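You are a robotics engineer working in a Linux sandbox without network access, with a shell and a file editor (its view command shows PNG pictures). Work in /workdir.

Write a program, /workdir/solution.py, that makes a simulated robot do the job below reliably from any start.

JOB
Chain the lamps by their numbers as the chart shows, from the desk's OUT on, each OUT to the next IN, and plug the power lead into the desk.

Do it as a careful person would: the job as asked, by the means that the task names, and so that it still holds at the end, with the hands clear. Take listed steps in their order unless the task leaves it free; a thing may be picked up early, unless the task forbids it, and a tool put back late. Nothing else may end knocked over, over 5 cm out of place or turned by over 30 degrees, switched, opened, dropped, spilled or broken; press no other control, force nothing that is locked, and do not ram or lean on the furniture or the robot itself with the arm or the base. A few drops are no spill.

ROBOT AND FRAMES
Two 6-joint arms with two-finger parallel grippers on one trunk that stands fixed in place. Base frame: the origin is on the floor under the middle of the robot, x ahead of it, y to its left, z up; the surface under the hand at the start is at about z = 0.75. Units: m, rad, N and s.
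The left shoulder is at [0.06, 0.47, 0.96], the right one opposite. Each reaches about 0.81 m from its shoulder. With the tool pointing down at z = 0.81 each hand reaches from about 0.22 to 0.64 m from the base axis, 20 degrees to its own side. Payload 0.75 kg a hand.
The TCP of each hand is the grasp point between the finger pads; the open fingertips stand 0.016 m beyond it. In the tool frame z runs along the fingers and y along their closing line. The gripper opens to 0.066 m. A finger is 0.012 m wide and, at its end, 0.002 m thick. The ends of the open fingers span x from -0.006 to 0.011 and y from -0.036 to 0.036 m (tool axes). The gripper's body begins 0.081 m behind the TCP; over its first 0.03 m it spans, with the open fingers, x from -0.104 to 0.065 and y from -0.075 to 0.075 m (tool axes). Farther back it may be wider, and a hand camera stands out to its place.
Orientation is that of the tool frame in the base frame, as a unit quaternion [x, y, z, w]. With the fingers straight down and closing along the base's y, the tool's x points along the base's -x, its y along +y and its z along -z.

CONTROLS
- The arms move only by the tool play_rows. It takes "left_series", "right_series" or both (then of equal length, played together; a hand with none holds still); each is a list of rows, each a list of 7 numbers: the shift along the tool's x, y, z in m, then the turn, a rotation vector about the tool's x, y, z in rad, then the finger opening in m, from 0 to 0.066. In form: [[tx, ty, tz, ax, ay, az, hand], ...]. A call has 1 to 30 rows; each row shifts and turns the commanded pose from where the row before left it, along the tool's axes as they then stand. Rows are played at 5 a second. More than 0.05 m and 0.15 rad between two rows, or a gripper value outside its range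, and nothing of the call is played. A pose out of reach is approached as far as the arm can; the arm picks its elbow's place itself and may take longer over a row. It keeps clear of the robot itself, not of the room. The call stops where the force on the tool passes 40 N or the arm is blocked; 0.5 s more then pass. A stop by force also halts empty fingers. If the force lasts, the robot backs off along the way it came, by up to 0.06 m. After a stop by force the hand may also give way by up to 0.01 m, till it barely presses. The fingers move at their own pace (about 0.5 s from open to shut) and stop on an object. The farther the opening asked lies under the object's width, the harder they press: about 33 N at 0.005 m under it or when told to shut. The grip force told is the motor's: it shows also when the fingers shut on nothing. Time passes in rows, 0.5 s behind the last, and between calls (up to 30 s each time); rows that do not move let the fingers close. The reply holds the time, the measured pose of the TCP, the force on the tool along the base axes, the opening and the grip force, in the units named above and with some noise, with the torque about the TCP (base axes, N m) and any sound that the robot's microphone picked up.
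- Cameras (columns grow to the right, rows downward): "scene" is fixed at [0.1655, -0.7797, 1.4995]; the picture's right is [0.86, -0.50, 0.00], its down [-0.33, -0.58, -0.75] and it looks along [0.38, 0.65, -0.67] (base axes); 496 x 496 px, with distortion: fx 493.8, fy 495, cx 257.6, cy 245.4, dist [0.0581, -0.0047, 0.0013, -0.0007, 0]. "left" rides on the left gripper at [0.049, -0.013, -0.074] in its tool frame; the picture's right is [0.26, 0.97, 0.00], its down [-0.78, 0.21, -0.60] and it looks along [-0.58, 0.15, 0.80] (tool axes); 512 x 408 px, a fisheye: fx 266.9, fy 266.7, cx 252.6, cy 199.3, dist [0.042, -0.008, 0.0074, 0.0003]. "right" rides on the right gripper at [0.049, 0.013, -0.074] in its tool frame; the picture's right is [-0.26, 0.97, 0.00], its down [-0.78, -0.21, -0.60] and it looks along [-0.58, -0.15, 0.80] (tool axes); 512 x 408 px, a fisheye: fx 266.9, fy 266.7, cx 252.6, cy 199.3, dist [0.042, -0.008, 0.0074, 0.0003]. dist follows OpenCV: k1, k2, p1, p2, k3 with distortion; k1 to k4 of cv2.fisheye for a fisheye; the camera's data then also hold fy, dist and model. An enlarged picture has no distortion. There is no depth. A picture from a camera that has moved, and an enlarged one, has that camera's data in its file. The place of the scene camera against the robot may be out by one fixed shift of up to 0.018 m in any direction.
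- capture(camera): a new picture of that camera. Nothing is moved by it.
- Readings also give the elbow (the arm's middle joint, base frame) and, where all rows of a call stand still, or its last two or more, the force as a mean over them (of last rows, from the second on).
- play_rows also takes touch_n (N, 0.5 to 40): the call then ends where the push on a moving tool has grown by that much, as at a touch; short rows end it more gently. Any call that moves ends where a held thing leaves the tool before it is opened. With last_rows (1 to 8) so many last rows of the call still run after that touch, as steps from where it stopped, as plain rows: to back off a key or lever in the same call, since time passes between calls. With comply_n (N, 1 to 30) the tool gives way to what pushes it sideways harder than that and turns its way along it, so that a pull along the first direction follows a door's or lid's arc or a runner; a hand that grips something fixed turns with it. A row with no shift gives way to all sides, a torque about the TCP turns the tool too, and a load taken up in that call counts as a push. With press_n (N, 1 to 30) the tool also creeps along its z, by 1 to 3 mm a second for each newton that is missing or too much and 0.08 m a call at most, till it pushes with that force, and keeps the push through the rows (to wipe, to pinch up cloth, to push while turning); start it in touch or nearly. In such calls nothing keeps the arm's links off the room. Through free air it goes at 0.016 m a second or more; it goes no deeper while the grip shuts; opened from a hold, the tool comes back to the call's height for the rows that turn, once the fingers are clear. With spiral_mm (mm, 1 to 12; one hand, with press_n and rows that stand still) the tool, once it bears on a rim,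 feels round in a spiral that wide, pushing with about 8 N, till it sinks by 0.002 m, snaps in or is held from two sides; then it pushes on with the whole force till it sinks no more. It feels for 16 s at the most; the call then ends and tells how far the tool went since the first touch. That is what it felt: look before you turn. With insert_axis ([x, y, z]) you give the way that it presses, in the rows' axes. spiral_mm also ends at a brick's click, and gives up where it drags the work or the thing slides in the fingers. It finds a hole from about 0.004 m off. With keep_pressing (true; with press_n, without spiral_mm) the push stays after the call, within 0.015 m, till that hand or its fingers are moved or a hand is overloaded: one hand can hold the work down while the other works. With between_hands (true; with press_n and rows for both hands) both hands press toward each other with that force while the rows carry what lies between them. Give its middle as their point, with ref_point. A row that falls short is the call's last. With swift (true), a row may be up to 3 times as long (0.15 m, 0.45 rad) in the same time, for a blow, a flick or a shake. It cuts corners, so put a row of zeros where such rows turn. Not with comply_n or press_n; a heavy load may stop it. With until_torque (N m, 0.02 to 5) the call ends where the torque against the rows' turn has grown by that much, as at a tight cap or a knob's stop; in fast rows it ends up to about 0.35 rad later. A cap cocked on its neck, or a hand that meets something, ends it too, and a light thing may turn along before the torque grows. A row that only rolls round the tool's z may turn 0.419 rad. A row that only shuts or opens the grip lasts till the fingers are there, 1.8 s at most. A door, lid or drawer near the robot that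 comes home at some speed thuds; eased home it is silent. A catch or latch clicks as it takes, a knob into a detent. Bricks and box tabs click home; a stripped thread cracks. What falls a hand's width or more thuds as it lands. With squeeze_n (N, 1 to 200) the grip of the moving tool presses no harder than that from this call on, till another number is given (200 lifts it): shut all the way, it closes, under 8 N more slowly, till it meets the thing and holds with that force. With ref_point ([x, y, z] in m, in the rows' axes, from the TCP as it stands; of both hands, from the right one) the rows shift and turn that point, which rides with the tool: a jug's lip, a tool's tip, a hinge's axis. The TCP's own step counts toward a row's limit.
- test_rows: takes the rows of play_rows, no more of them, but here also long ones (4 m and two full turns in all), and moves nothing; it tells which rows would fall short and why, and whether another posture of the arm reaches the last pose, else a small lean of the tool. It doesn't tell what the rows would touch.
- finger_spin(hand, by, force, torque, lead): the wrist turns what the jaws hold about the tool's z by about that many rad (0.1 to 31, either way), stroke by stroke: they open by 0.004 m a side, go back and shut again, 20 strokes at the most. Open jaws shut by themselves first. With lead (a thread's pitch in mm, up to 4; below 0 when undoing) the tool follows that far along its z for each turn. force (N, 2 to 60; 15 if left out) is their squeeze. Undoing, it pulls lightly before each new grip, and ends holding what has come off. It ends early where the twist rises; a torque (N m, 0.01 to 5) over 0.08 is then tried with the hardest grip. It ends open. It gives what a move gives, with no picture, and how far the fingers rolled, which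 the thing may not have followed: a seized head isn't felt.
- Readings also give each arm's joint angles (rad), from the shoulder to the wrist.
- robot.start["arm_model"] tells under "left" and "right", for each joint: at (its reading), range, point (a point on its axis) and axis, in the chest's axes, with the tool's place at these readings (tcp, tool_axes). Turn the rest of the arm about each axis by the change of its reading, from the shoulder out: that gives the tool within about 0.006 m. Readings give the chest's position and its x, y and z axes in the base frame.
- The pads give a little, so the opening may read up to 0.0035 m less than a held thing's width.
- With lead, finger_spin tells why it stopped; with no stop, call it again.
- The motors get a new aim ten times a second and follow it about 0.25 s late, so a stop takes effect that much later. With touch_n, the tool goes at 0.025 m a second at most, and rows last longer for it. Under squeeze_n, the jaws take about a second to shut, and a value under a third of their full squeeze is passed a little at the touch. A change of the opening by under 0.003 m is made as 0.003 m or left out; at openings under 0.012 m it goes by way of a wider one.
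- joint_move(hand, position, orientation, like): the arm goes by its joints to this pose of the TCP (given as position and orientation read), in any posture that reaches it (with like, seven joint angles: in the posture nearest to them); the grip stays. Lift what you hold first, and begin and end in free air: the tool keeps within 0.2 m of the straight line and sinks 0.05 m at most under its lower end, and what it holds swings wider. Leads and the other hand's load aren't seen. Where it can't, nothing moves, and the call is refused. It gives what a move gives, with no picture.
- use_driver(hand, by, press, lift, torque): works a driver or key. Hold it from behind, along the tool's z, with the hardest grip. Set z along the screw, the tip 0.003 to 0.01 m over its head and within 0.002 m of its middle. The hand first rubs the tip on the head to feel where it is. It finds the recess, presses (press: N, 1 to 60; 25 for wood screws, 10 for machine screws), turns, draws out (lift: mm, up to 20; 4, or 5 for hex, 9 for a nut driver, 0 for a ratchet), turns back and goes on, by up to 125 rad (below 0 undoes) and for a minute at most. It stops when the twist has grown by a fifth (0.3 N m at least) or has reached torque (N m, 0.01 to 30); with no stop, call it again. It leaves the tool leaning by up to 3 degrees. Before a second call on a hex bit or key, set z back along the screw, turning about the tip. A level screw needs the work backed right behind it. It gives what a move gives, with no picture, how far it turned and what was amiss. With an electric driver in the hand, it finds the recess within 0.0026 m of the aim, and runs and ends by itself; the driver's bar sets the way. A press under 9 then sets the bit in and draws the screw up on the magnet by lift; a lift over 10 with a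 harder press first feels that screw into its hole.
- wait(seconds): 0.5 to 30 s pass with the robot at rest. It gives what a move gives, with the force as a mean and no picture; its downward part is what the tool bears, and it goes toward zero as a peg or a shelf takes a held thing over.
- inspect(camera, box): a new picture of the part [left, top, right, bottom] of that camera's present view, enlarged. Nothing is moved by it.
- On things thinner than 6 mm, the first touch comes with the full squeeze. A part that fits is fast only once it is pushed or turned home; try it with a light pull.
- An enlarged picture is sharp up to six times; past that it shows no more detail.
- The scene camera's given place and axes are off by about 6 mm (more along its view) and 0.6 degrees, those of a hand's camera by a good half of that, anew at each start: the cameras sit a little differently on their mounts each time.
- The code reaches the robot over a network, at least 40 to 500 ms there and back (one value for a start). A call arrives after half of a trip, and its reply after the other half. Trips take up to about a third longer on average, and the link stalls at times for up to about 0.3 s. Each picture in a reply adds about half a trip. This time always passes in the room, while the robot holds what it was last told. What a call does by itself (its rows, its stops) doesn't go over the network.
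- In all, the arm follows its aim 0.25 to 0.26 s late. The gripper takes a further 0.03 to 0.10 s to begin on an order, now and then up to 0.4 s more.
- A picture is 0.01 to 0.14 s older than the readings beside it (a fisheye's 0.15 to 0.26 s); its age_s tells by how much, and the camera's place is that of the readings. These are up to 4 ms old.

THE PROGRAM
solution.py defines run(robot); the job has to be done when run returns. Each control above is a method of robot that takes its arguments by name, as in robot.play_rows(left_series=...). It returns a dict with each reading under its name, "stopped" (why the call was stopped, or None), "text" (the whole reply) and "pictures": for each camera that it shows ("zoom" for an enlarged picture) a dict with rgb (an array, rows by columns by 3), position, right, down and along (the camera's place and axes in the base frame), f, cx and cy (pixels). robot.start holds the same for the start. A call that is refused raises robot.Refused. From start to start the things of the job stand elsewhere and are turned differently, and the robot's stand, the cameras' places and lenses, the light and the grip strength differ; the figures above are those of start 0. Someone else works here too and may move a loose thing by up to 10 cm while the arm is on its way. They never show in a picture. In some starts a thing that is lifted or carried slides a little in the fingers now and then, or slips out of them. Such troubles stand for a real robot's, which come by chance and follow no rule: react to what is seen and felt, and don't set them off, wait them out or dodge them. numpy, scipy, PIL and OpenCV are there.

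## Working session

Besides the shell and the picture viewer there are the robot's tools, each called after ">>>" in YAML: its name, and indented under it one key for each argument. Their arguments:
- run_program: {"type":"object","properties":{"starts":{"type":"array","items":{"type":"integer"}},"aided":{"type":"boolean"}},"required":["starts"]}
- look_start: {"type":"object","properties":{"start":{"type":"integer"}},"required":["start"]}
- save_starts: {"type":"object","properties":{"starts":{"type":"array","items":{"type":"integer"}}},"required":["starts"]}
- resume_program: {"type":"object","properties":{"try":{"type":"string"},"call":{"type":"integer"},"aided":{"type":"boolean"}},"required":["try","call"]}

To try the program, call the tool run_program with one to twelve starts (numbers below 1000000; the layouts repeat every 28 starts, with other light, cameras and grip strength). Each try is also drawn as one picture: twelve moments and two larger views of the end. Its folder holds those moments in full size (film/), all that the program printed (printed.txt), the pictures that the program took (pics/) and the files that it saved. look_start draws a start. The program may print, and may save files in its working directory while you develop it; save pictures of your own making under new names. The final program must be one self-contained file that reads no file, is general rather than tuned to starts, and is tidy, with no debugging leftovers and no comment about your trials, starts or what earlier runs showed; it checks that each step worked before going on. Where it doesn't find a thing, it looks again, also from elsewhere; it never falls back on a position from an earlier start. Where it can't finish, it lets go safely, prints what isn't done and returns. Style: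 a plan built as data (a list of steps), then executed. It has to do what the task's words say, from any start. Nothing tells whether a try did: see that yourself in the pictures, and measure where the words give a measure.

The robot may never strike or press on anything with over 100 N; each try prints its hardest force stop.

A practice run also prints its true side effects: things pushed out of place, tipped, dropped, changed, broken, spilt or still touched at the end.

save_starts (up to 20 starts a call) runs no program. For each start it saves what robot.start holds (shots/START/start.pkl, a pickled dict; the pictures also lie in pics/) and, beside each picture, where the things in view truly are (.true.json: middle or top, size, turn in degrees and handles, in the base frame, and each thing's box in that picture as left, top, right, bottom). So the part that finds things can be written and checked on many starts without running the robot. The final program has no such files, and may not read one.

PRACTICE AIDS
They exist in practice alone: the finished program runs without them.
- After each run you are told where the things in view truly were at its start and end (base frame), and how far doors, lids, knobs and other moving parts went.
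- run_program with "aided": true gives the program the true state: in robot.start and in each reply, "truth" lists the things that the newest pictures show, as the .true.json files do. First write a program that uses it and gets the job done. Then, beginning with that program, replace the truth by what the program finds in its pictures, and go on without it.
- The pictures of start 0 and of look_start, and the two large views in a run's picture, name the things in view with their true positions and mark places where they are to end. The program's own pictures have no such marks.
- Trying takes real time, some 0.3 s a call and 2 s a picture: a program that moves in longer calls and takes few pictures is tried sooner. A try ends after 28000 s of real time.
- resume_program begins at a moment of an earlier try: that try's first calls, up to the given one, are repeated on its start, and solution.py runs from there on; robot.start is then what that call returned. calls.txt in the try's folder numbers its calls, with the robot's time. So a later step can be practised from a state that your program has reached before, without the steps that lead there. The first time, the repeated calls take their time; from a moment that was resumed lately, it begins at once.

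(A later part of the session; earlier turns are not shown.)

>>> run_program:
  starts: [6,2,3,24,25,16,28,29,30,31,32,33]

```text
start 6: the program ran to its end; ended at 653 s after 534 calls; force stops 0; side effects: none; picture: runs/023_start6/film.png
truly, at the start (base frame, m): yellow lead middle [0.296, 0.314, 0.753]; yellow plug middle [0.401, 0.29, 0.757], turned -118.0 degrees; yellow plug middle [0.374, 0.241, 0.757], turned -118.0 degrees; red lead middle [0.34, 0.175, 0.753]; red plug middle [0.443, 0.208, 0.757], turned -88.0 degrees; red plug middle [0.445, 0.152, 0.757], turned -88.0 degrees; white lead middle [0.257, -0.022, 0.753]; white plug middle [0.363, -0.012, 0.757], turned -100.0 degrees; white plug middle [0.354, -0.067, 0.757], turned -100.0 degrees; blue lead middle [0.342, -0.196, 0.753]; blue plug middle [0.448, -0.177, 0.757], turned -95.0 degrees; blue plug middle [0.443, -0.233, 0.757], turned -95.0 degrees; orange lead middle [0.269, -0.346, 0.753]; orange plug middle [0.334, -0.262, 0.757], turned -53.0 degrees; orange plug middle [0.368, -0.307, 0.757], turned -53.0 degrees; power lead middle [0.4, 0.397, 0.755]
truly, at the end (base frame, m): yellow lead middle [0.394, 0.219, 0.762]; yellow plug middle [0.496, 0.257, 0.774], turned -91.0 degrees; yellow plug middle [0.496, 0.178, 0.774], turned -90.0 degrees; red lead middle [0.445, 0.01, 0.768]; red plug middle [0.496, 0.121, 0.774], turned -87.0 degrees; red plug middle [0.496, -0.078, 0.774], turned 90.0 degrees; white lead middle [0.403, -0.041, 0.762]; white plug middle [0.496, 0.051, 0.774], turned -90.0 degrees; white plug middle [0.496, -0.133, 0.774], turned -93.0 degrees; blue lead middle [0.405, -0.105, 0.765]; blue plug middle [0.496, -0.006, 0.774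], turned -90.0 degrees; blue plug middle [0.496, -0.206, 0.774], turned -91.0 degrees; orange lead middle [0.394, -0.298, 0.763]; orange plug middle [0.496, -0.262, 0.774], turned -90.0 degrees; orange plug middle [0.496, -0.334, 0.774], turned -90.0 degrees; power lead middle [0.416, 0.385, 0.759]
lamp 2's IN: the fingers don't hold the red plug

start 2: the program ran to its end; ended at 560 s after 495 calls; force stops 0; side effects: none; picture: runs/023_start2/film.png
truly, at the start (base frame, m): yellow lead middle [0.369, 0.207, 0.753]; yellow plug middle [0.476, 0.195, 0.757], turned -112.0 degrees; yellow plug middle [0.455, 0.143, 0.757], turned -112.0 degrees; red lead middle [0.394, 0.069, 0.753]; red plug middle [0.501, 0.057, 0.757], turned -112.0 degrees; red plug middle [0.48, 0.005, 0.757], turned -112.0 degrees; white lead middle [0.342, -0.108, 0.753]; white plug middle [0.417, -0.031, 0.757], turned -59.0 degrees; white plug middle [0.446, -0.079, 0.757], turned -59.0 degrees; blue lead middle [0.32, -0.21, 0.753]; blue plug middle [0.421, -0.172, 0.757], turned -85.0 degrees; blue plug middle [0.426, -0.228, 0.757], turned -85.0 degrees; orange lead middle [0.368, -0.36, 0.753]; orange plug middle [0.466, -0.317, 0.757], turned -81.0 degrees; orange plug middle [0.475, -0.372, 0.757], turned -81.0 degrees; power lead middle [0.445, 0.348, 0.755]
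truly, at the end (base frame, m): yellow lead middle [0.444, 0.171, 0.762]; yellow plug middle [0.546, 0.211, 0.774], turned -90.0 degrees; yellow plug middle [0.546, 0.128, 0.774], turned -90.0 degrees; red lead middle [0.455, -0.026, 0.762]; red plug middle [0.546, 0.072, 0.774], turned -89.0 degrees; red plug middle [0.546, -0.127, 0.774], turned -92.0 degrees; white lead middle [0.451, -0.097, 0.762]; white plug middle [0.546, -0.003, 0.774], turned -86.0 degrees; white plug middle [0.546, -0.183, 0.774], turned -93.0 degrees; blue lead middle [0.455, -0.156, 0.764]; blue plug middle [0.546, -0.058, 0.774], turned -90.0 degrees; blue plug middle [0.547, -0.256, 0.774], turned -91.0 degrees; orange lead middle [0.444, -0.347, 0.762]; orange plug middle [0.547, -0.312, 0.774], turned -90.0 degrees; orange plug middle [0.546, -0.384, 0.774], turned -90.0 degrees; power lead middle [0.466, 0.337, 0.759]

start 3: the program ran to its end; ended at 577 s after 509 calls; force stops 0; side effects: none; picture: runs/023_start3/film.png
truly, at the start (base frame, m): yellow lead middle [0.398, 0.016, 0.753]; yellow plug middle [0.495, 0.06, 0.757], turned -81.0 degrees; yellow plug middle [0.504, 0.005, 0.757], turned -81.0 degrees; red lead middle [0.34, -0.162, 0.753]; red plug middle [0.427, -0.099, 0.757], turned -69.0 degrees; red plug middle [0.447, -0.151, 0.757], turned -69.0 degrees; white lead middle [0.272, -0.244, 0.752]; white plug middle [0.355, -0.175, 0.758], turned -65.0 degrees; white plug middle [0.378, -0.227, 0.757], turned -65.0 degrees; blue lead middle [0.377, -0.303, 0.753]; blue plug middle [0.484, -0.315, 0.757], turned -111.0 degrees; blue plug middle [0.463, -0.367, 0.757], turned -111.0 degrees; orange lead middle [0.36, -0.511, 0.753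]; orange plug middle [0.467, -0.508, 0.757], turned -104.0 degrees; orange plug middle [0.453, -0.562, 0.757], turned -104.0 degrees; power lead middle [0.436, 0.209, 0.755]
truly, at the end (base frame, m): yellow lead middle [0.444, 0.021, 0.762]; yellow plug middle [0.546, 0.062, 0.774], turned -90.0 degrees; yellow plug middle [0.546, -0.022, 0.774], turned -90.0 degrees; red lead middle [0.455, -0.177, 0.762]; red plug middle [0.546, -0.079, 0.774], turned -89.0 degrees; red plug middle [0.546, -0.278, 0.774], turned -93.0 degrees; white lead middle [0.453, -0.243, 0.764]; white plug middle [0.546, -0.151, 0.774], turned -90.0 degrees; white plug middle [0.546, -0.335, 0.774], turned -91.0 degrees; blue lead middle [0.456, -0.305, 0.763]; blue plug middle [0.546, -0.207, 0.774], turned -90.0 degrees; blue plug middle [0.546, -0.406, 0.774], turned -91.0 degrees; orange lead middle [0.444, -0.503, 0.762]; orange plug middle [0.546, -0.462, 0.774], turned -90.0 degrees; orange plug middle [0.546, -0.546, 0.774], turned -92.0 degrees; power lead middle [0.466, 0.182, 0.76]

start 24: the program ran to its end; ended at 596 s after 510 calls; force stops 0; side effects: none; picture: runs/023_start24/film.png
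truly, at the start (base frame, m): yellow lead middle [0.355, 0.23, 0.753]; yellow plug middle [0.462, 0.231, 0.757], turned -104.0 degrees; yellow plug middle [0.448, 0.177, 0.757], turned -104.0 degrees; red lead middle [0.246, 0.072, 0.753]; red plug middle [0.334, 0.134, 0.757], turned -70.0 degrees; red plug middle [0.353, 0.081, 0.757], turned -70.0 degrees; white lead middle [0.3, -0.077, 0.753]; white plug middle [0.368, 0.005, 0.757], turned -55.0 degrees; white plug middle [0.401, -0.041, 0.757], turned -55.0 degrees; blue lead middle [0.327, -0.198, 0.753]; blue plug middle [0.433, -0.177, 0.757], turned -94.0 degrees; blue plug middle [0.429, -0.233, 0.757], turned -94.0 degrees; orange lead middle [0.263, -0.365, 0.753]; orange plug middle [0.337, -0.288, 0.757], turned -59.0 degrees; orange plug middle [0.366, -0.335, 0.757], turned -59.0 degrees; power lead middle [0.397, 0.397, 0.755]
truly, at the end (base frame, m): yellow lead middle [0.394, 0.218, 0.762]; yellow plug middle [0.496, 0.255, 0.774], turned -90.0 degrees; yellow plug middle [0.496, 0.178, 0.774], turned -90.0 degrees; red lead middle [0.405, 0.022, 0.762]; red plug middle [0.496, 0.122, 0.774], turned -87.0 degrees; red plug middle [0.496, -0.078, 0.774], turned -91.0 degrees; white lead middle [0.403, -0.043, 0.763]; white plug middle [0.496, 0.05, 0.774], turned -89.0 degrees; white plug middle [0.496, -0.134, 0.774], turned -91.0 degrees; blue lead middle [0.405, -0.106, 0.765]; blue plug middle [0.496, -0.007, 0.774], turned -90.0 degrees; blue plug middle [0.496, -0.206, 0.774], turned -91.0 degrees; orange lead middle [0.394, -0.3, 0.763]; orange plug middle [0.496, -0.263, 0.774], turned -90.0 degrees; orange plug middle [0.496, -0.335, 0.774], turned -88.0 degrees; power lead middle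 [0.416, 0.384, 0.759]

start 25: the program ran to its end; ended at 638 s after 483 calls; force stops 0; side effects: none; picture: runs/023_start25/film.png
truly, at the start (base frame, m): yellow lead middle [0.331, 0.048, 0.753]; yellow plug middle [0.438, 0.057, 0.757], turned -100.0 degrees; yellow plug middle [0.428, 0.002, 0.757], turned -100.0 degrees; red lead middle [0.317, -0.103, 0.753]; red plug middle [0.414, -0.058, 0.757], turned -80.0 degrees; red plug middle [0.424, -0.113, 0.757], turned -80.0 degrees; white lead middle [0.317, -0.275, 0.755]; white plug middle [0.388, -0.196, 0.758], turned -58.0 degrees; white plug middle [0.42, -0.244, 0.758], turned -57.0 degrees; blue lead middle [0.324, -0.268, 0.755]; blue plug middle [0.426, -0.303, 0.758], turned -123.0 degrees; blue plug middle [0.396, -0.348, 0.758], turned -125.0 degrees; orange lead middle [0.3, -0.442, 0.753]; orange plug middle [0.407, -0.447, 0.757], turned -108.0 degrees; orange plug middle [0.39, -0.5, 0.757], turned -108.0 degrees; power lead middle [0.397, 0.247, 0.755]
truly, at the end (base frame, m): yellow lead middle [0.394, 0.068, 0.762]; yellow plug middle [0.496, 0.106, 0.774], turned -90.0 degrees; yellow plug middle [0.496, 0.028, 0.774], turned -90.0 degrees; red lead middle [0.406, -0.127, 0.762]; red plug middle [0.496, -0.028, 0.774], turned -90.0 degrees; red plug middle [0.496, -0.228, 0.774], turned -92.0 degrees; white lead middle [0.403, -0.193, 0.762]; white plug middle [0.496, -0.101, 0.774], turned -89.0 degrees; white plug middle [0.496, -0.284, 0.774], turned -92.0 degrees; blue lead middle [0.404, -0.254, 0.764]; blue plug middle [0.496, -0.157, 0.774], turned -89.0 degrees; blue plug middle [0.496, -0.355, 0.774], turned -93.0 degrees; orange lead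 middle [0.394, -0.447, 0.761]; orange plug middle [0.496, -0.412, 0.773], turned -90.0 degrees; orange plug middle [0.496, -0.483, 0.773], turned -90.0 degrees; power lead middle [0.416, 0.235, 0.759]

start 16: the program ran to its end; ended at 622 s after 537 calls; force stops 0; side effects: none; picture: runs/023_start16/film.png
truly, at the start (base frame, m): yellow lead middle [0.302, 0.261, 0.753]; yellow plug middle [0.407, 0.283, 0.757], turned -94.0 degrees; yellow plug middle [0.403, 0.227, 0.757], turned -94.0 degrees; red lead middle [0.362, 0.089, 0.753]; red plug middle [0.465, 0.118, 0.757], turned -90.0 degrees; red plug middle [0.466, 0.062, 0.757], turned -90.0 degrees; white lead middle [0.321, -0.11, 0.754]; white plug middle [0.393, -0.031, 0.757], turned -56.0 degrees; white plug middle [0.421, -0.072, 0.757], turned -55.0 degrees; blue lead middle [0.286, -0.16, 0.754]; blue plug middle [0.392, -0.149, 0.758], turned -101.0 degrees; blue plug middle [0.385, -0.206, 0.757], turned -99.0 degrees; orange lead middle [0.292, -0.376, 0.753]; orange plug middle [0.371, -0.303, 0.757], turned -63.0 degrees; orange plug middle [0.397, -0.353, 0.757], turned -63.0 degrees; power lead middle [0.386, 0.409, 0.755]
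truly, at the end (base frame, m): yellow lead middle [0.394, 0.22, 0.762]; yellow plug middle [0.496, 0.26, 0.774], turned -90.0 degrees; yellow plug middle [0.496, 0.179, 0.774], turned -90.0 degrees; red lead middle [0.406, 0.023, 0.762]; red plug middle [0.496, 0.122, 0.774], turned -89.0 degrees; red plug middle [0.496, -0.076, 0.774], turned -91.0 degrees; white lead middle [0.402, -0.043, 0.764]; white plug middle [0.496, 0.05, 0.774], turned -89.0 degrees; white plug middle [0.496, -0.132, 0.774], turned -91.0 degrees; blue lead middle [0.406, -0.105, 0.762]; blue plug middle [0.496, -0.206, 0.774], turned -91.0 degrees; orange lead middle [0.394, -0.297, 0.763]; orange plug middle [0.496, -0.262, 0.774], turned -90.0 degrees; orange plug middle [0.496, -0.334, 0.774], turned -90.0 degrees; power lead middle [0.416, 0.379, 0.759]; black plug middle [0.495, 0.329, 0.774], turned -90.0 degrees

start 28: the program ran to its end; ended at 558 s after 474 calls; force stops 0; side effects: none; picture: runs/023_start28/film.png
truly, at the start (base frame, m): yellow lead middle [0.295, 0.181, 0.753]; yellow plug middle [0.401, 0.199, 0.757], turned -96.0 degrees; yellow plug middle [0.395, 0.143, 0.757], turned -96.0 degrees; red lead middle [0.35, -0.024, 0.753]; red plug middle [0.457, -0.016, 0.757], turned -101.0 degrees; red plug middle [0.447, -0.071, 0.757], turned -101.0 degrees; white lead middle [0.276, -0.152, 0.753]; white plug middle [0.375, -0.113, 0.757], turned -83.0 degrees; white plug middle [0.382, -0.168, 0.757], turned -83.0 degrees; blue lead middle [0.244, -0.232, 0.753]; blue plug middle [0.351, -0.24, 0.757], turned -110.0 degrees; blue plug middle [0.332, -0.293, 0.757], turned -110.0 degrees; orange lead middle [0.303, -0.431, 0.753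]; orange plug middle [0.399, -0.383, 0.757], turned -79.0 degrees; orange plug middle [0.41, -0.438, 0.757], turned -79.0 degrees; power lead middle [0.401, 0.298, 0.755]
truly, at the end (base frame, m): yellow lead middle [0.394, 0.118, 0.762]; yellow plug middle [0.496, 0.156, 0.774], turned -90.0 degrees; yellow plug middle [0.496, 0.079, 0.774], turned -90.0 degrees; red lead middle [0.405, -0.077, 0.762]; red plug middle [0.496, 0.022, 0.774], turned -88.0 degrees; red plug middle [0.496, -0.177, 0.774], turned -93.0 degrees; white lead middle [0.403, -0.143, 0.763]; white plug middle [0.496, -0.051, 0.774], turned -89.0 degrees; white plug middle [0.496, -0.234, 0.774], turned -91.0 degrees; blue lead middle [0.405, -0.205, 0.764]; blue plug middle [0.497, -0.106, 0.774], turned -90.0 degrees; blue plug middle [0.496, -0.305, 0.774], turned -91.0 degrees; orange lead middle [0.394, -0.397, 0.763]; orange plug middle [0.497, -0.362, 0.774], turned -90.0 degrees; orange plug middle [0.497, -0.433, 0.774], turned -90.0 degrees; power lead middle [0.416, 0.282, 0.759]

start 29: the program ran to its end; ended at 678 s after 543 calls; force stops 0; side effects: none; picture: runs/023_start29/film.png
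truly, at the start (base frame, m): yellow lead middle [0.329, 0.146, 0.753]; yellow plug middle [0.418, 0.205, 0.757], turned -72.0 degrees; yellow plug middle [0.436, 0.152, 0.757], turned -71.0 degrees; red lead middle [0.402, 0.016, 0.753]; red plug middle [0.509, 0.03, 0.757], turned -98.0 degrees; red plug middle [0.501, -0.026, 0.757], turned -98.0 degrees; white lead middle [0.351, -0.142, 0.753]; white plug middle [0.443, -0.088, 0.757], turned -74.0 degrees; white plug middle [0.458, -0.142, 0.757], turned -74.0 degrees; blue lead middle [0.352, -0.242, 0.753]; blue plug middle [0.451, -0.198, 0.757], turned -81.0 degrees; blue plug middle [0.459, -0.253, 0.757], turned -81.0 degrees; orange lead middle [0.32, -0.362, 0.753]; orange plug middle [0.427, -0.349, 0.757], turned -98.0 degrees; orange plug middle [0.418, -0.405, 0.757], turned -98.0 degrees; power lead middle [0.447, 0.294, 0.755]
truly, at the end (base frame, m): yellow lead middle [0.444, 0.121, 0.762]; yellow plug middle [0.546, 0.162, 0.774], turned -90.0 degrees; yellow plug middle [0.546, 0.078, 0.774], turned -90.0 degrees; red lead middle [0.454, -0.081, 0.764]; red plug middle [0.546, 0.021, 0.774], turned -86.0 degrees; red plug middle [0.546, -0.177, 0.774], turned -93.0 degrees; white lead middle [0.453, -0.144, 0.763]; white plug middle [0.546, -0.051, 0.774], turned -90.0 degrees; white plug middle [0.546, -0.234, 0.774], turned -91.0 degrees; blue lead middle [0.456, -0.204, 0.763]; blue plug middle [0.546, -0.107, 0.774], turned -90.0 degrees; blue plug middle [0.546, -0.306, 0.774], turned -91.0 degrees; orange lead middle [0.444, -0.399, 0.762]; orange plug middle [0.546, -0.362, 0.774], turned -90.0 degrees; orange plug middle [0.546, -0.434, 0.774], turned -88.0 degrees; power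 lead middle [0.466, 0.293, 0.759]
lamp 3's IN: the white plug isn't seen in the fingers

start 30: the program ran to its end; ended at 709 s after 527 calls; force stops 0; side effects: none; picture: runs/023_start30/film.png
truly, at the start (base frame, m): yellow lead middle [0.369, 0.207, 0.753]; yellow plug middle [0.476, 0.195, 0.757], turned -112.0 degrees; yellow plug middle [0.455, 0.143, 0.757], turned -112.0 degrees; red lead middle [0.394, 0.069, 0.753]; red plug middle [0.501, 0.057, 0.757], turned -112.0 degrees; red plug middle [0.48, 0.005, 0.757], turned -112.0 degrees; white lead middle [0.342, -0.108, 0.753]; white plug middle [0.417, -0.031, 0.757], turned -59.0 degrees; white plug middle [0.446, -0.079, 0.757], turned -59.0 degrees; blue lead middle [0.32, -0.21, 0.753]; blue plug middle [0.421, -0.172, 0.757], turned -85.0 degrees; blue plug middle [0.426, -0.228, 0.757], turned -85.0 degrees; orange lead middle [0.368, -0.36, 0.753]; orange plug middle [0.466, -0.317, 0.757], turned -81.0 degrees; orange plug middle [0.475, -0.372, 0.757], turned -81.0 degrees; power lead middle [0.445, 0.348, 0.755]
truly, at the end (base frame, m): yellow lead middle [0.444, 0.171, 0.762]; yellow plug middle [0.546, 0.211, 0.774], turned -90.0 degrees; yellow plug middle [0.546, 0.129, 0.774], turned -90.0 degrees; red lead middle [0.455, -0.027, 0.762]; red plug middle [0.546, 0.072, 0.774], turned -88.0 degrees; red plug middle [0.546, -0.127, 0.774], turned -93.0 degrees; white lead middle [0.452, -0.097, 0.762]; white plug middle [0.546, -0.002, 0.774], turned -87.0 degrees; white plug middle [0.546, -0.184, 0.774], turned -91.0 degrees; blue lead middle [0.455, -0.156, 0.765]; blue plug middle [0.546, -0.058, 0.774], turned -90.0 degrees; blue plug middle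 [0.546, -0.256, 0.774], turned -91.0 degrees; orange lead middle [0.444, -0.347, 0.762]; orange plug middle [0.546, -0.312, 0.774], turned -90.0 degrees; orange plug middle [0.546, -0.384, 0.774], turned -91.0 degrees; power lead middle [0.466, 0.337, 0.759]

start 31: the program ran to its end; ended at 768 s after 513 calls; force stops 0; side effects: none; picture: runs/023_start31/film.png
truly, at the start (base frame, m): yellow lead middle [0.398, 0.016, 0.753]; yellow plug middle [0.495, 0.06, 0.757], turned -81.0 degrees; yellow plug middle [0.504, 0.005, 0.757], turned -81.0 degrees; red lead middle [0.34, -0.162, 0.753]; red plug middle [0.427, -0.099, 0.757], turned -69.0 degrees; red plug middle [0.447, -0.151, 0.757], turned -69.0 degrees; white lead middle [0.272, -0.244, 0.752]; white plug middle [0.355, -0.175, 0.758], turned -65.0 degrees; white plug middle [0.378, -0.227, 0.757], turned -65.0 degrees; blue lead middle [0.377, -0.303, 0.753]; blue plug middle [0.484, -0.315, 0.757], turned -111.0 degrees; blue plug middle [0.463, -0.367, 0.757], turned -111.0 degrees; orange lead middle [0.36, -0.511, 0.753]; orange plug middle [0.467, -0.508, 0.757], turned -104.0 degrees; orange plug middle [0.453, -0.562, 0.757], turned -104.0 degrees; power lead middle [0.436, 0.209, 0.755]
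truly, at the end (base frame, m): yellow lead middle [0.444, 0.02, 0.762]; yellow plug middle [0.546, 0.062, 0.774], turned -90.0 degrees; yellow plug middle [0.546, -0.022, 0.774], turned -90.0 degrees; red lead middle [0.455, -0.179, 0.762]; red plug middle [0.546, -0.079, 0.774], turned -88.0 degrees; red plug middle [0.546, -0.278, 0.774], turned -92.0 degrees; white lead middle [0.452, -0.243, 0.764]; white plug middle [0.546, -0.151, 0.774], turned -89.0 degrees; white plug middle [0.546, -0.334, 0.774], turned -91.0 degrees; blue lead middle [0.456, -0.305, 0.762]; blue plug middle [0.546, -0.207, 0.774], turned -90.0 degrees; blue plug middle [0.546, -0.407, 0.774], turned -90.0 degrees; orange lead middle [0.444, -0.503, 0.763]; orange plug middle [0.546, -0.462, 0.774], turned -90.0 degrees; orange plug middle [0.546, -0.546, 0.774], turned -92.0 degrees; power lead middle [0.466, 0.182, 0.759]

start 32: the program ran to its end; ended at 606 s after 485 calls; force stops 0; side effects: none; picture: runs/023_start32/film.png
truly, at the start (base frame, m): yellow lead middle [0.396, 0.224, 0.753]; yellow plug middle [0.502, 0.235, 0.757], turned -99.0 degrees; yellow plug middle [0.493, 0.18, 0.757], turned -99.0 degrees; red lead middle [0.388, 0.084, 0.753]; red plug middle [0.495, 0.075, 0.757], turned -110.0 degrees; red plug middle [0.475, 0.022, 0.757], turned -110.0 degrees; white lead middle [0.382, -0.078, 0.753]; white plug middle [0.488, -0.093, 0.757], turned -113.0 degrees; white plug middle [0.466, -0.144, 0.757], turned -113.0 degrees; blue lead middle [0.409, -0.215, 0.753]; blue plug middle [0.514, -0.195, 0.757], turned -94.0 degrees; blue plug middle [0.51, -0.251, 0.757], turned -94.0 degrees; orange lead middle [0.353, -0.299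, 0.753]; orange plug middle [0.458, -0.321, 0.757], turned -117.0 degrees; orange plug middle [0.433, -0.371, 0.757], turned -117.0 degrees; power lead middle [0.452, 0.352, 0.755]
truly, at the end (base frame, m): yellow lead middle [0.444, 0.168, 0.762]; yellow plug middle [0.546, 0.205, 0.774], turned -90.0 degrees; yellow plug middle [0.546, 0.128, 0.774], turned -90.0 degrees; red lead middle [0.456, -0.026, 0.762]; red plug middle [0.546, 0.072, 0.774], turned -90.0 degrees; red plug middle [0.546, -0.128, 0.774], turned -92.0 degrees; white lead middle [0.452, -0.094, 0.763]; white plug middle [0.546, -0.004, 0.774], turned -90.0 degrees; blue lead middle [0.454, -0.156, 0.765]; blue plug middle [0.546, -0.06, 0.774], turned -90.0 degrees; blue plug middle [0.546, -0.256, 0.774], turned -91.0 degrees; orange lead middle [0.444, -0.346, 0.762]; orange plug middle [0.546, -0.312, 0.774], turned -90.0 degrees; orange plug middle [0.546, -0.383, 0.774], turned -90.0 degrees; power lead middle [0.466, 0.327, 0.759]; black plug middle [0.545, 0.275, 0.774], turned -90.0 degrees

start 33: the program ran to its end; ended at 872 s after 686 calls; force stops 1, the hardest at 40 N; side effects: none; picture: runs/023_start33/film.png
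truly, at the start (base frame, m): yellow lead middle [0.249, -0.049, 0.758]; yellow plug middle [0.241, 0.065, 0.758], turned -12.0 degrees; yellow plug middle [0.336, 0.026, 0.758], turned -33.0 degrees; red lead middle [0.251, -0.03, 0.753]; red plug middle [0.348, -0.079, 0.757], turned -127.0 degrees; red plug middle [0.324, -0.1, 0.757], turned -119.0 degrees; white lead middle [0.285, -0.134, 0.753]; white plug middle [0.391, -0.149, 0.757], turned -113.0 degrees; white plug middle [0.369, -0.2, 0.757], turned -113.0 degrees; blue lead middle [0.246, -0.264, 0.753]; blue plug middle [0.351, -0.284, 0.757], turned -116.0 degrees; blue plug middle [0.327, -0.335, 0.757], turned -116.0 degrees; orange lead middle [0.275, -0.387, 0.753]; orange plug middle [0.382, -0.387, 0.757], turned -105.0 degrees; orange plug middle [0.367, -0.441, 0.757], turned -105.0 degrees; power lead middle [0.345, 0.272, 0.755]
truly, at the end (base frame, m): yellow lead middle [0.372, 0.034, 0.763]; yellow plug middle [0.446, 0.028, 0.774], turned -90.0 degrees; yellow plug middle [0.446, 0.107, 0.774], turned -89.0 degrees; red lead middle [0.355, -0.126, 0.764]; red plug middle [0.446, -0.029, 0.774], turned -89.0 degrees; red plug middle [0.446, -0.227, 0.774], turned -93.0 degrees; white lead middle [0.353, -0.192, 0.762]; white plug middle [0.446, -0.101, 0.774], turned -90.0 degrees; white plug middle [0.446, -0.283, 0.774], turned -92.0 degrees; blue lead middle [0.355, -0.256, 0.765]; blue plug middle [0.446, -0.157, 0.774], turned -89.0 degrees; blue plug middle [0.446, -0.356, 0.774], turned -91.0 degrees; orange lead middle [0.344, -0.448, 0.762]; orange plug middle [0.446, -0.412, 0.774], turned -90.0 degrees; orange plug middle [0.446, -0.485, 0.774], turned -90.0 degrees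; power lead middle [0.366, 0.229, 0.759]
the desk's OUT: the left arm didn't arrive (out of reach)
the desk's OUT: the left arm didn't arrive (out of reach)
the desk's OUT: the left arm didn't arrive (out of reach)
the desk's OUT: the left arm didn't arrive (out of reach)
the desk's OUT: the left arm didn't arrive (out of reach)
the desk's OUT: the left arm didn't arrive (out of reach)
the desk's OUT: the left arm didn't arrive (out of reach)
the desk's OUT: the left arm didn't arrive (out of reach)
the desk's OUT: the left arm didn't arrive (out of reach)
the desk's OUT: the left arm didn't arrive (out of reach)
```

```bash
cd /workdir && cat tr.sh && sh tr.sh 023_start6 | cut -c1-220 | head -90
```

```text
for r in "$@"; do echo "== $r"; cut -c1-170 runs/$r/trace.txt | grep -v "lamps \|over \|press\|  see \|slide\|   out \| plan \|fingers True\| False  \| True  \|gaps\|snap\|  spot\|[0-9] HOME.* clicked" | sed 's/ seat.*|.*\( [A-Z]\{4,\}.*\)$/\1/; s/ seat .*//; s/ 757.6 |.* \([-0-9.]*\)$/ h\1/; s/  */ /g'; done
== 023_start6
 54 68 IN THE WAY the desk's OUT red(450,206,1,0.95) of lamp 1's OUT by 30
 63 78 pick left tilt 18 skew 0 along -17 CROSSED red(425,202,1,1.00) gap 15.9
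 69 87 put down 436.4 105.5 h-41.1
 80 101 pick left tilt 18 skew 0 along -17 CROSSED yel(390,291,-28,1.00) gap 15.9
 113 136 pick left tilt 18 skew 0 along -17 yel(431,190,-26,1.00) gap 15.9
 147 173 pick left tilt 18 skew 0 along -17 SNUG red(436,107,-41,1.00) gap 15.9
 172 206 STAGING red(457,154,50,0.96) for [503.1 -79.8]
 181 218 pick left tilt 18 skew 0 along -17 SNUG CROSSED red(440,135,49,0.94) gap 15.9
 187 230 put down 354.3 -73.4 h-99.5
 201 250 >>> lamp 2's IN: the fingers don't hold the red plug
 227 286 pick right tilt 18 skew 0 along -17 red(390,-64,-64,0.62) gap 15.9
 260 325 pick right tilt 18 skew 0 along -17 whi(368,-71,-10,0.89) gap 15.9
 285 355 STAGING whi(379,-2,59,0.87) for [503.1 48. ]
 295 370 pick right tilt 18 skew 0 along -17 whi(381,-4,60,0.90) gap 15.9
 301 378 put down 365.8 79.3 h75.5
 313 396 pick left tilt 26 skew 0 along -17 whi(359,75,76,0.99) gap 15.9
 355 448 pick right tilt 35 skew 0 along -17 blu(440,-176,-4,0.99) gap 15.9
 387 486 pick right tilt 18 skew 0 along -17 CROSSED blu(429,-207,-55,0.93) gap 15.9
 419 522 pick right tilt 18 skew -22 along -17 CROSSED ora(325,-277,15,1.00) gap 15.9
 452 558 pick right tilt 18 skew 0 along -17 CROSSED ora(387,-322,-39,1.00) gap 15.9
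 508 626 pick left tilt 18 skew 0 along -17 bla(446,335,6,0.97) gap 15.9
```

```bash
cd /workdir && head -120 runs/023_start33/trace.txt | cut -c1-240
```

```text
   4     6 fingers True    1.8   -2.5    4.0 |   0.0  -0.1  -0.1
   8    11 lamps 1 1 [391.8  33.9 886.1]
  10    14 lamps 1 2 [393.9 139.6 893.9]
  12    16 lamps 0 2 [389.9 249.7 892.7]
  15    21 fingers True   -0.4    2.6    3.8 |   0.0   0.0   0.2
  17    24 lamps 1 2 [368.4 -32.1 882.3]
  19    26 lamps 2 2 [ 375.5 -140.7  890.8]
  21    28 lamps 2 3 [ 374.6 -253.3  894.4]
  23    30 lamps 2 5 [ 374.5 -360.3  894.6]
  25    32 lamps 1 5 [ 372.7 -470.8  893.2]
  27    35 lamps 0 5 [ 371.4 -578.5  887.6]
  27    35 False  454.0 -124.8  750.0 |   0.0   0.0   0.5 [0.57 0.77 0.96 0.51 0.73] [26.52 93.66]
  27    35 True  446.3  144.6  750.0 |   0.0   0.0   0.2 [0. 0. 0. 0. 0.] [0. 0.]
  27    35 False  453.0    3.1  750.0 |   0.0   0.0   0.5 [0.94 0.59 0.53 0.31 0.44] [25.49 84.04]
  27    35 False  455.1 -252.7  750.0 |   0.0   0.0   0.5 [0.21 0.36 0.28 0.14 0.18] [ 9.68 31.36]
  27    35 False  443.9 -512.9  750.0 |   0.0   0.0   2.6 [0.26 0.32 0.47 0.28 0.62] [16.92 56.66]
  27    35 False  455.4 -381.2  750.0 |   0.0   0.0   0.8 [0.15 0.15 0.19 0.36 0.15] [ 8.  28.3]
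  40    52 gaps [(448, 144, 0.0, False), (454, 2, 0.3, True), (455, -126, 0.3, True), (455, -254, 0.3, True), (456, -381, 0.5, True), (444, -513, 2.4, False)]
  44    57    over yel(339,35,57,0.87) yel(241,74,78,0.69)
  44    57    over red(354,-82,-37,0.97) red(331,-102,-27,0.93)
  44    57    over whi(400,-150,-22,0.87)
  47    63    over red(354,-83,-36,1.00) red(331,-103,-28,0.94)
  47    63    over blu(361,-286,-25,0.99)
  47    63    over whi(377,-202,-22,0.88) whi(399,-150,-22,0.88)
  49    66    over ora(378,-440,-14,0.94) ora(391,-387,-16,0.64)
  49    66    over blu(337,-336,-25,0.99) blu(361,-286,-25,0.99)
  49    66    over whi(378,-202,-22,0.87)
  51    69    over ora(391,-387,-15,0.97) ora(377,-441,-15,0.94)
  51    69 plan the desk's OUT 109 yel(241,74,78,0.69)
  51    69 plan lamp 1's IN 30 yel(339,35,57,0.87)
  51    69 plan lamp 1's OUT -26 red(354,-83,-36,1.00)
  51    69 plan lamp 2's IN -226 red(331,-103,-28,0.94)
  51    69 plan lamp 2's OUT -282 whi(377,-202,-22,0.88)
  51    69 plan lamp 3's IN -98 whi(399,-150,-22,0.88)
  51    69 plan lamp 3's OUT -154 blu(361,-286,-25,0.99)
  51    69 plan lamp 4's IN -353 blu(337,-336,-25,0.99)
  51    69 plan lamp 4's OUT -409 ora(391,-387,-15,0.97)
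  51    69 plan lamp 5's IN -485 ora(378,-440,-14,0.94)
  57    79   slide 2    1.1   -0.5   -0.4 |   0.2   0.1   0.2 [438.6 143.5 793.1] F [-6.9  2.5  2.4]
  58    80   slide 5    1.7   -0.4   -0.2 |   0.2   0.2   0.4 [439.  143.7 792.6] F [-9.7  4.   2.7]
  59    81   slide 8    1.9   -0.5   -0.3 |   0.2   0.1   0.3 [439.1 143.5 792.6] F [-14.5   5.3   1.6]
  60    82   slide 11   -3.1    4.5    1.4 |  -0.2   0.0   0.3 [444.5 148.6 793.3] F [-16.2   5.4   2.6]
  61    83   slide 13    1.2    3.3    0.7 |   0.0   0.2   0.2 [445.7 147.4 792.1] F [-23.3   8.3   3.2]
  62    84   slide 15    2.2    2.4    0.4 |  -0.1   0.5   0.3 [445.9 146.5 791.9] F [-25.3   7.2   3.3]
  63    85   slide 17    2.8    2.3    1.3 |  -0.2   0.6   0.4 [445.9 146.4 790.8] F [-27.6   8.3   2. ]
  67    89 SLID  454.3  144.5  750.0 |   0.0   0.0   0.2 True
  69    91    over yel(340,36,57,0.86)
  69    91    over bla(395,221,-3,0.85)
  69    91    over yel(340,36,57,0.86)
  71    94    over yel(242,75,78,0.76) yel(340,35,60,0.64)
  72    98    !! None None ["left hand out of reach, approached as far as the arm can: row 13 (row 13: the arm would meet the robot's body; short by 0.003 m and 0.0 rad)"]
  72    98 >>> the desk's OUT: the left arm didn't arrive (out of reach)
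  79   107    over yel(341,35,57,0.88)
  79   107    over bla(396,220,-4,0.80)
  79   107    over yel(341,35,57,0.88)
  81   110    over yel(242,75,78,0.75) yel(340,35,57,0.55)
  82   114    !! None None ["left hand out of reach, approached as far as the arm can: row 13 (row 13: the arm would meet the robot's body; short by 0.01 m and 0.0 rad)"]
  82   114 >>> the desk's OUT: the left arm didn't arrive (out of reach)
  89   123    over yel(340,36,57,0.86)
  89   123    over bla(395,220,-3,0.87)
  89   123    over yel(340,36,57,0.86)
  91   125    over yel(242,75,78,0.77) yel(339,36,60,0.67)
  92   129    !! None None ["left hand out of reach, approached as far as the arm can: row 13 (row 13: the arm would meet the robot's body; short by 0.005 m and 0.0 rad)"]
  92   129 >>> the desk's OUT: the left arm didn't arrive (out of reach)
  99   138    over yel(340,36,57,0.84)
  99   138    over bla(395,220,-4,0.87)
  99   138    over yel(340,36,57,0.84)
 101   141    over yel(241,74,77,0.83) yel(339,35,59,0.75)
 102   145    !! None None ["left hand out of reach, approached as far as the arm can: row 13 (row 13: the arm would meet the robot's body; short by 0.009 m and 0.0 rad)"]
 102   145 >>> the desk's OUT: the left arm didn't arrive (out of reach)
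 109   154    over yel(340,36,57,0.86)
 109   154    over bla(396,221,-4,0.79)
 109   154    over yel(340,36,57,0.86)
 111   156    over yel(242,75,78,0.76) yel(339,35,58,0.75)
 112   160    !! None None ["left hand out of reach, approached as far as the arm can: row 13 (row 13: the arm would meet the robot's body; short by 0.005 m and 0.0 rad)"]
 112   160 >>> the desk's OUT: the left arm didn't arrive (out of reach)
 119   169    over yel(339,36,58,0.78)
 119   169    over bla(396,221,-4,0.75)
 119   169    over yel(339,36,58,0.78)
 121   172    over yel(242,75,78,0.75) yel(340,35,59,0.74)
 122   176    !! None None ["left hand out of reach, approached as far as the arm can: row 13 (row 13: the arm would meet the robot's body; short by 0.003 m and 0.0 rad)"]
 122   176 >>> the desk's OUT: the left arm didn't arrive (out of reach)
 129   185    over yel(340,36,57,0.86)
 131   187    over yel(242,75,78,0.76) yel(340,35,58,0.57)
 132   191    !! None None ["left hand out of reach, approached as far as the arm can: row 13 (row 13: the arm would meet the robot's body; short by 0.005 m and 0.0 rad)"]
 132   191 >>> the desk's OUT: the left arm didn't arrive (out of reach)
 139   200    over yel(340,36,57,0.84)
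 141   202    over yel(339,35,58,0.90) yel(242,74,77,0.83)
 142   206    !! None None ["left hand out of reach, approached as far as the arm can: row 13 (row 13: the arm would meet the robot's body; short by 0.005 m and 0.0 rad)"]
 142   206 >>> the desk's OUT: the left arm didn't arrive (out of reach)
 149   215    over yel(340,36,57,0.86)
 151   217    over yel(339,35,58,0.88) yel(241,74,78,0.88)
 152   221    !! None None ["left hand out of reach, approached as far as the arm can: row 13 (row 13: the arm would meet the robot's body; short by 0.009 m and 0.0 rad)"]
 152   221 >>> the desk's OUT: the left arm didn't arrive (out of reach)
 159   230    over yel(340,36,57,0.86)
 161   232    over yel(340,35,59,0.90) yel(242,75,78,0.76)
 162   236    !! None None ["left hand out of reach, approached as far as the arm can: row 13 (row 13: the arm would meet the robot's body; short by 0.008 m and 0.0 rad)"]
 162   236 >>> the desk's OUT: the left arm didn't arrive (out of reach)
 169   246    over yel(340,36,57,0.86)
 171   248    over yel(339,35,58,0.75) yel(242,75,78,0.75)
 180   259 pick left tilt 18 skew 0 along -17  CROSSED yel(328,15,57,1.00) gap 15.9 seat    2.6    0.2   -2.5 |   0.4   0.8  -0.6
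 183   265   see True kin [-31.2   0.7  -3.9] vis [-32.6   1.1  -3.3] seat   -0.6   -0.0    0.5 |  -0.4   0.3   0.6 q 0.99
 187   270   see True kin [-5.9  0.3 -0.4] vis [-6.3 -0.5 -0.2] seat   -0.2    0.0    0.1 |   0.2   0.0   0.1 q 0.97
 190   274   press 5 [-2.5 -2.7 -1.9] F [-8.8  1.   3.9] lag [19.5 11.8  6. ] 
 191   274   see True kin [-2.5 -2.7 -1.9] vis [-2.7 -3.2 -1.7] seat   -0.1   -0.1    0.1 |  -0.1  -0.0  -0.3 q 1.00
 192   275   press 8 [-2.5 -3.  -1.5] F [-16.2   8.1   3.3] lag [24.6 14.7  5.5] 
 193   276   press 10 [-2.4 -3.  -1.5] F [-15.8   4.7   4.5] lag [30.  19.1  7. ] 
 194   279   press -3 [-13.3  -8.   -3.5] F [ 6.1 -8.3 -5.8] lag [-0.2 -3.3 12.7] 
 196   280   see True kin [-30.1   0.1   1. ] vis [-29.2   0.8  -0.2] seat    1.0    0.2   -0.6 |   0.1  -0.3  -0.0 q 1.00
 200   284   see True kin [-6.  -0.5 -1. ] vis [-7.3 -1.1 -0.4] seat   -1.0   -0.2    0.6 |  -0.1   0.3   0.2 q 0.99
 202   286   see True kin [-6.3 -0.5  0.4] vis [-6.4 -0.6 -0. ] seat    0.1    0.0   -0.1 |  -0.1   0.0   0.0 q 0.99
 205   290   press 5 [-1.2 -0.2 -1.4] F [-12.2   5.5   4.6] lag [17.9 10.8  4.8] 
 206   290   see True kin [-1.2 -0.2 -1.4] vis [-2.1 -1.  -0.5] seat   -0.1   -0.1    0.1 |  -0.0  -0.1  -0.2 q 0.98
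 207   292   press 8 [-1.7 -0.6 -0.4] F [-14.1   5.8   6.1] lag [24.2 16.1  5.2] 
 208   293   press 10 [-1.6 -0.5 -0.2] F [-18.2   6.8   6. ] lag [29.5 20.2  6.2] 
 209   295   press -3 [-13.2  -5.2  -2.4] F [ 6.6 -8.4 -5.1] lag [ 0.3 -2.3 12.3] 
 211   297   see True kin [-29.    0.5  -0.8] vis [-28.    1.1  -1.9] seat    0.3    0.1   -0.1 |  -0.2  -0.2   0.2 q 0.99
 215   301   see True kin [-5.6 -0.3  0.9] vis [-5.8 -0.4  1. ] seat   -0.1    0.0    0.1 |   0.1   0.1   0.1 q 0.96
 218   305   press 5 [ 1.8 -0.1  0.4] F [-10.8   7.5   2.3] lag [15.   9.9  4.1] 
 219   305   see True kin [ 1.8 -0.1  0.4] vis [ 1.7 -0.3  0.5] seat    0.0   -0.1    0.1 |  -0.1   0.1  -0.2 q 1.00
```

View /workdir/runs/023_start6/film.png

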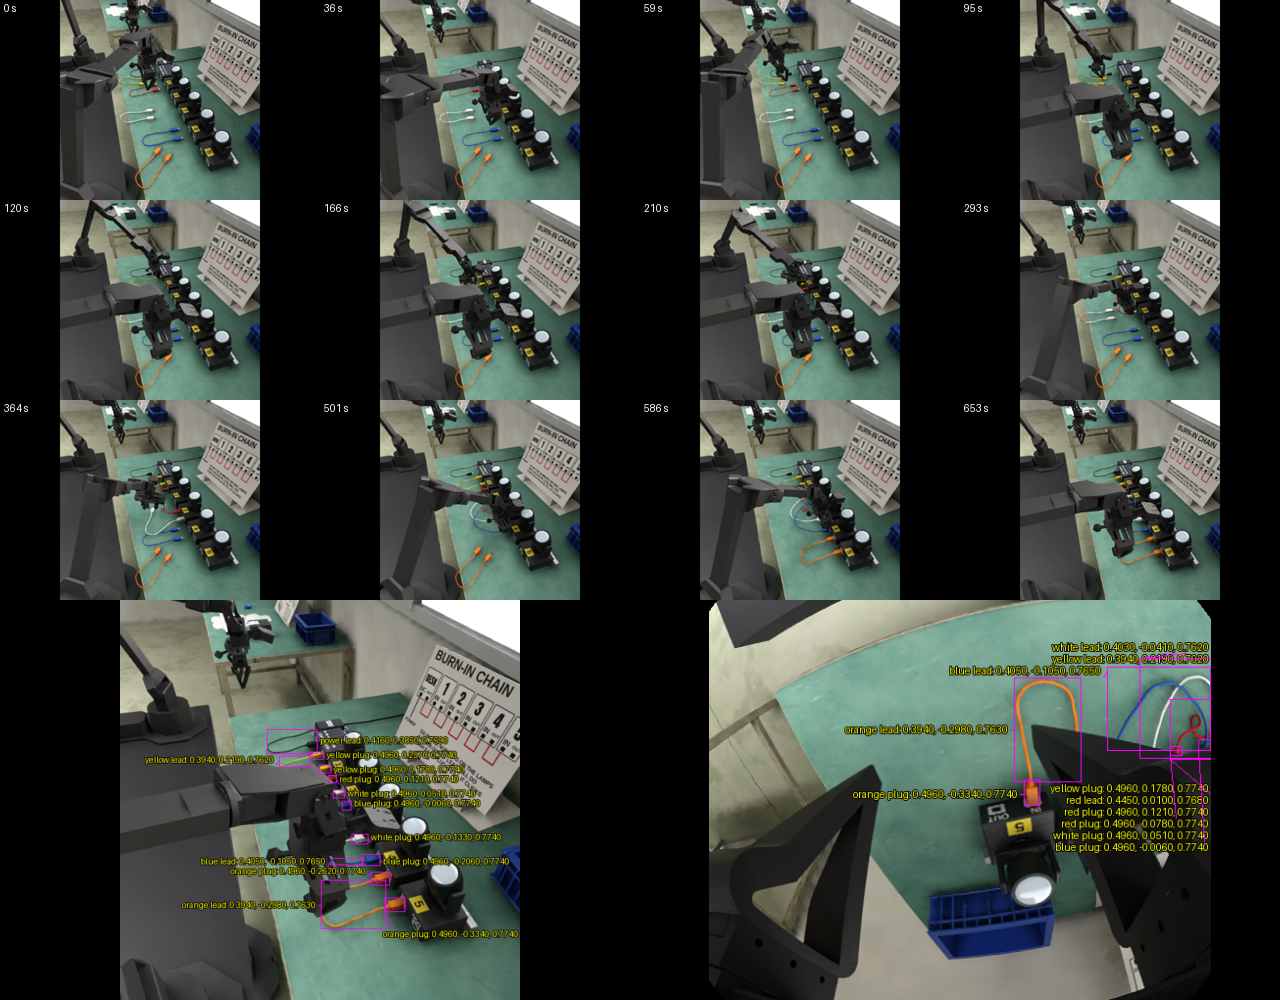

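View /workdir/runs/023_start33/film.png

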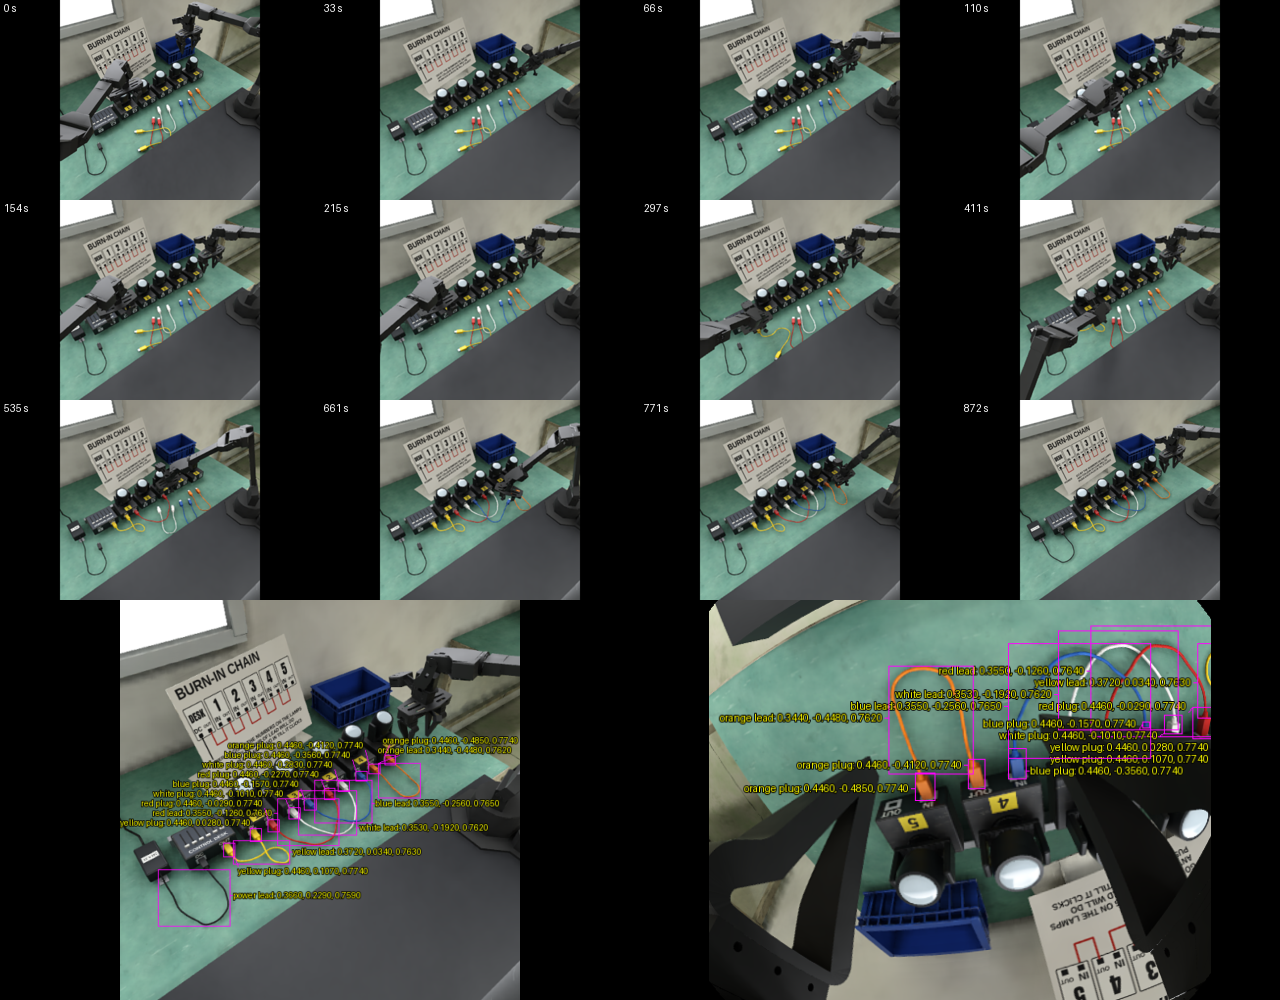

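```bash
cd /workdir && grep -l test_rows *.py src*/*.py runs/*/calls.txt 2>/dev/null | head; sh tr.sh 023_start33 | cut -c1-200 | tail -32; sed -n 190,232p <(grep -n "" runs/023_start6/trace.txt | cut -c1-200 | awk -F: '{print}' | head -0); awk '$1>=186 && $1<=240' runs/023_start6/trace.txt | cut -c1-200; ls runs/023_start33/film
```

```text
exp3.py
runs/015_start0/calls.txt
 92 129 >>> the desk's OUT: the left arm didn't arrive (out of reach)
 102 145 !! None None ["left hand out of reach, approached as far as the arm can: row 13 (row 13: the arm would meet the robot's body; short by 0.009 m and 0.0 rad)"
 102 145 >>> the desk's OUT: the left arm didn't arrive (out of reach)
 112 160 !! None None ["left hand out of reach, approached as far as the arm can: row 13 (row 13: the arm would meet the robot's body; short by 0.005 m and 0.0 rad)"
 112 160 >>> the desk's OUT: the left arm didn't arrive (out of reach)
 122 176 !! None None ["left hand out of reach, approached as far as the arm can: row 13 (row 13: the arm would meet the robot's body; short by 0.003 m and 0.0 rad)"
 122 176 >>> the desk's OUT: the left arm didn't arrive (out of reach)
 132 191 !! None None ["left hand out of reach, approached as far as the arm can: row 13 (row 13: the arm would meet the robot's body; short by 0.005 m and 0.0 rad)"
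 132 191 >>> the desk's OUT: the left arm didn't arrive (out of reach)
 142 206 !! None None ["left hand out of reach, approached as far as the arm can: row 13 (row 13: the arm would meet the robot's body; short by 0.005 m and 0.0 rad)"
 142 206 >>> the desk's OUT: the left arm didn't arrive (out of reach)
 152 221 !! None None ["left hand out of reach, approached as far as the arm can: row 13 (row 13: the arm would meet the robot's body; short by 0.009 m and 0.0 rad)"
 152 221 >>> the desk's OUT: the left arm didn't arrive (out of reach)
 162 236 !! None None ["left hand out of reach, approached as far as the arm can: row 13 (row 13: the arm would meet the robot's body; short by 0.008 m and 0.0 rad)"
 162 236 >>> the desk's OUT: the left arm didn't arrive (out of reach)
 180 259 pick left tilt 18 skew 0 along -17 CROSSED yel(328,15,57,1.00) gap 15.9
 242 337 pick right tilt 35 skew 0 along -17 yel(234,83,123,1.00) gap 15.9
 266 367 !! stopped in row 2 (right hand): the force on the tool passed its limit at 40 N (the readings are from after the stop); the commanded pose is now the measu
 308 432 SLID 455.1 2.7 750.0 | 0.0 0.0 0.2 True
 310 435 IN THE WAY lamp 1's OUT whi(378,-201,-22,0.86) of lamp 2's OUT by 30
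 319 446 pick right tilt 18 skew 0 along -17 whi(379,-198,-21,0.90) gap 15.9
 325 455 put down 356.2 -225.4 h-37.5
 336 468 pick right tilt 22 skew 0 along -17 SNUG CROSSED red(335,-66,-35,1.00) gap 15.9
 369 509 pick right tilt 18 skew 0 along -17 SNUG CROSSED red(317,-97,-41,1.00) gap 15.9
 406 552 pick right tilt 18 skew 0 along -17 SNUG whi(357,-221,-34,0.90) gap 15.9
 438 589 pick right tilt 18 skew 0 along -17 whi(398,-146,34,0.88) gap 15.9
 472 629 pick right tilt 18 skew 0 along -17 SNUG CROSSED blu(339,-272,-24,1.00) gap 15.9
 505 669 pick right tilt 18 skew 0 along -17 CROSSED blu(329,-312,-60,0.96) gap 15.9
 540 709 pick right tilt 18 skew 0 along -17 CROSSED ora(373,-376,-15,1.00) gap 15.9
 586 757 SLID 458.1 -509.9 750.0 | 0.0 0.0 0.5 True
 597 771 pick right tilt 18 skew 0 along -17 ora(398,-449,-5,1.00) gap 15.9
 659 840 pick left tilt 18 skew 0 along -17 bla(392,220,-5,1.00) gap 15.9
 187   230 put down  354.3  -73.4  757.6 |  -0.0  -0.0 -99.5
 190   236    over red(384,-64,-68,0.52)
 190   236    over whi(371,-15,-10,0.87) whi(363,-74,-12,0.86)
 190   236    over blu(450,-234,-4,0.96) blu(455,-179,-5,0.90)
 190   236    over red(384,-64,-68,0.52)
 192   238    over red(384,-63,-67,0.59)
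 194   240    over red(384,-62,-68,0.70)
 201   250 >>> lamp 2's IN: the fingers don't hold the red plug
 208   259    over red(385,-68,-69,0.52)
 208   259    over whi(363,-74,-12,0.89) whi(371,-14,-6,0.86)
 208   259    over blu(450,-234,-4,0.97) blu(455,-179,-5,0.90)
 208   259    over red(385,-68,-69,0.52)
 218   274    over red(387,-68,-71,0.74)
 227   286 pick right tilt 18 skew 0 along -17  red(390,-64,-64,0.62) gap 15.9 seat   -3.7   -0.1   -7.3 |   1.2   6.7   1.2
 230   291   see True kin [-31.5   0.8  -0.1] vis [-31.5   1.3  -0.1] seat    0.6   -0.2   -0.2 |   0.6   0.3  -0.5 q 0.95
 234   295   see True kin [-6.7  0.   0.6] vis [-7.  -0.2  0.6] seat   -0.2    0.0    0.1 |   0.3  -0.2   0.0 q 0.90
 237   299   press 5 [ 2.6  0.4 -0.4] F [-11.5  -8.    1.4] lag [ 16.8 -14.3   0.5] 
 238   299   see True kin [ 2.6  0.4 -0.4] vis [1.7 0.5 0.5] seat   -0.2    0.1    0.7 |  -0.4  -1.4   0.1 q 0.91
 239   301   press 8 [4.8 0.4 0.9] F [-15.7  -7.4   1.6] lag [ 24.9 -21.6   1.9] 
 240   302   press 10 [5.7 1.  0.7] F [-15.8  -4.7   2. ] lag [ 32.8 -27.7   3.8] 
00_0s.png
01_33s.png
02_66s.png
03_110s.png
04_154s.png
05_215s.png
06_297s.png
07_411s.png
08_535s.png
09_661s.png
10_771s.png
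11_872s.png
```

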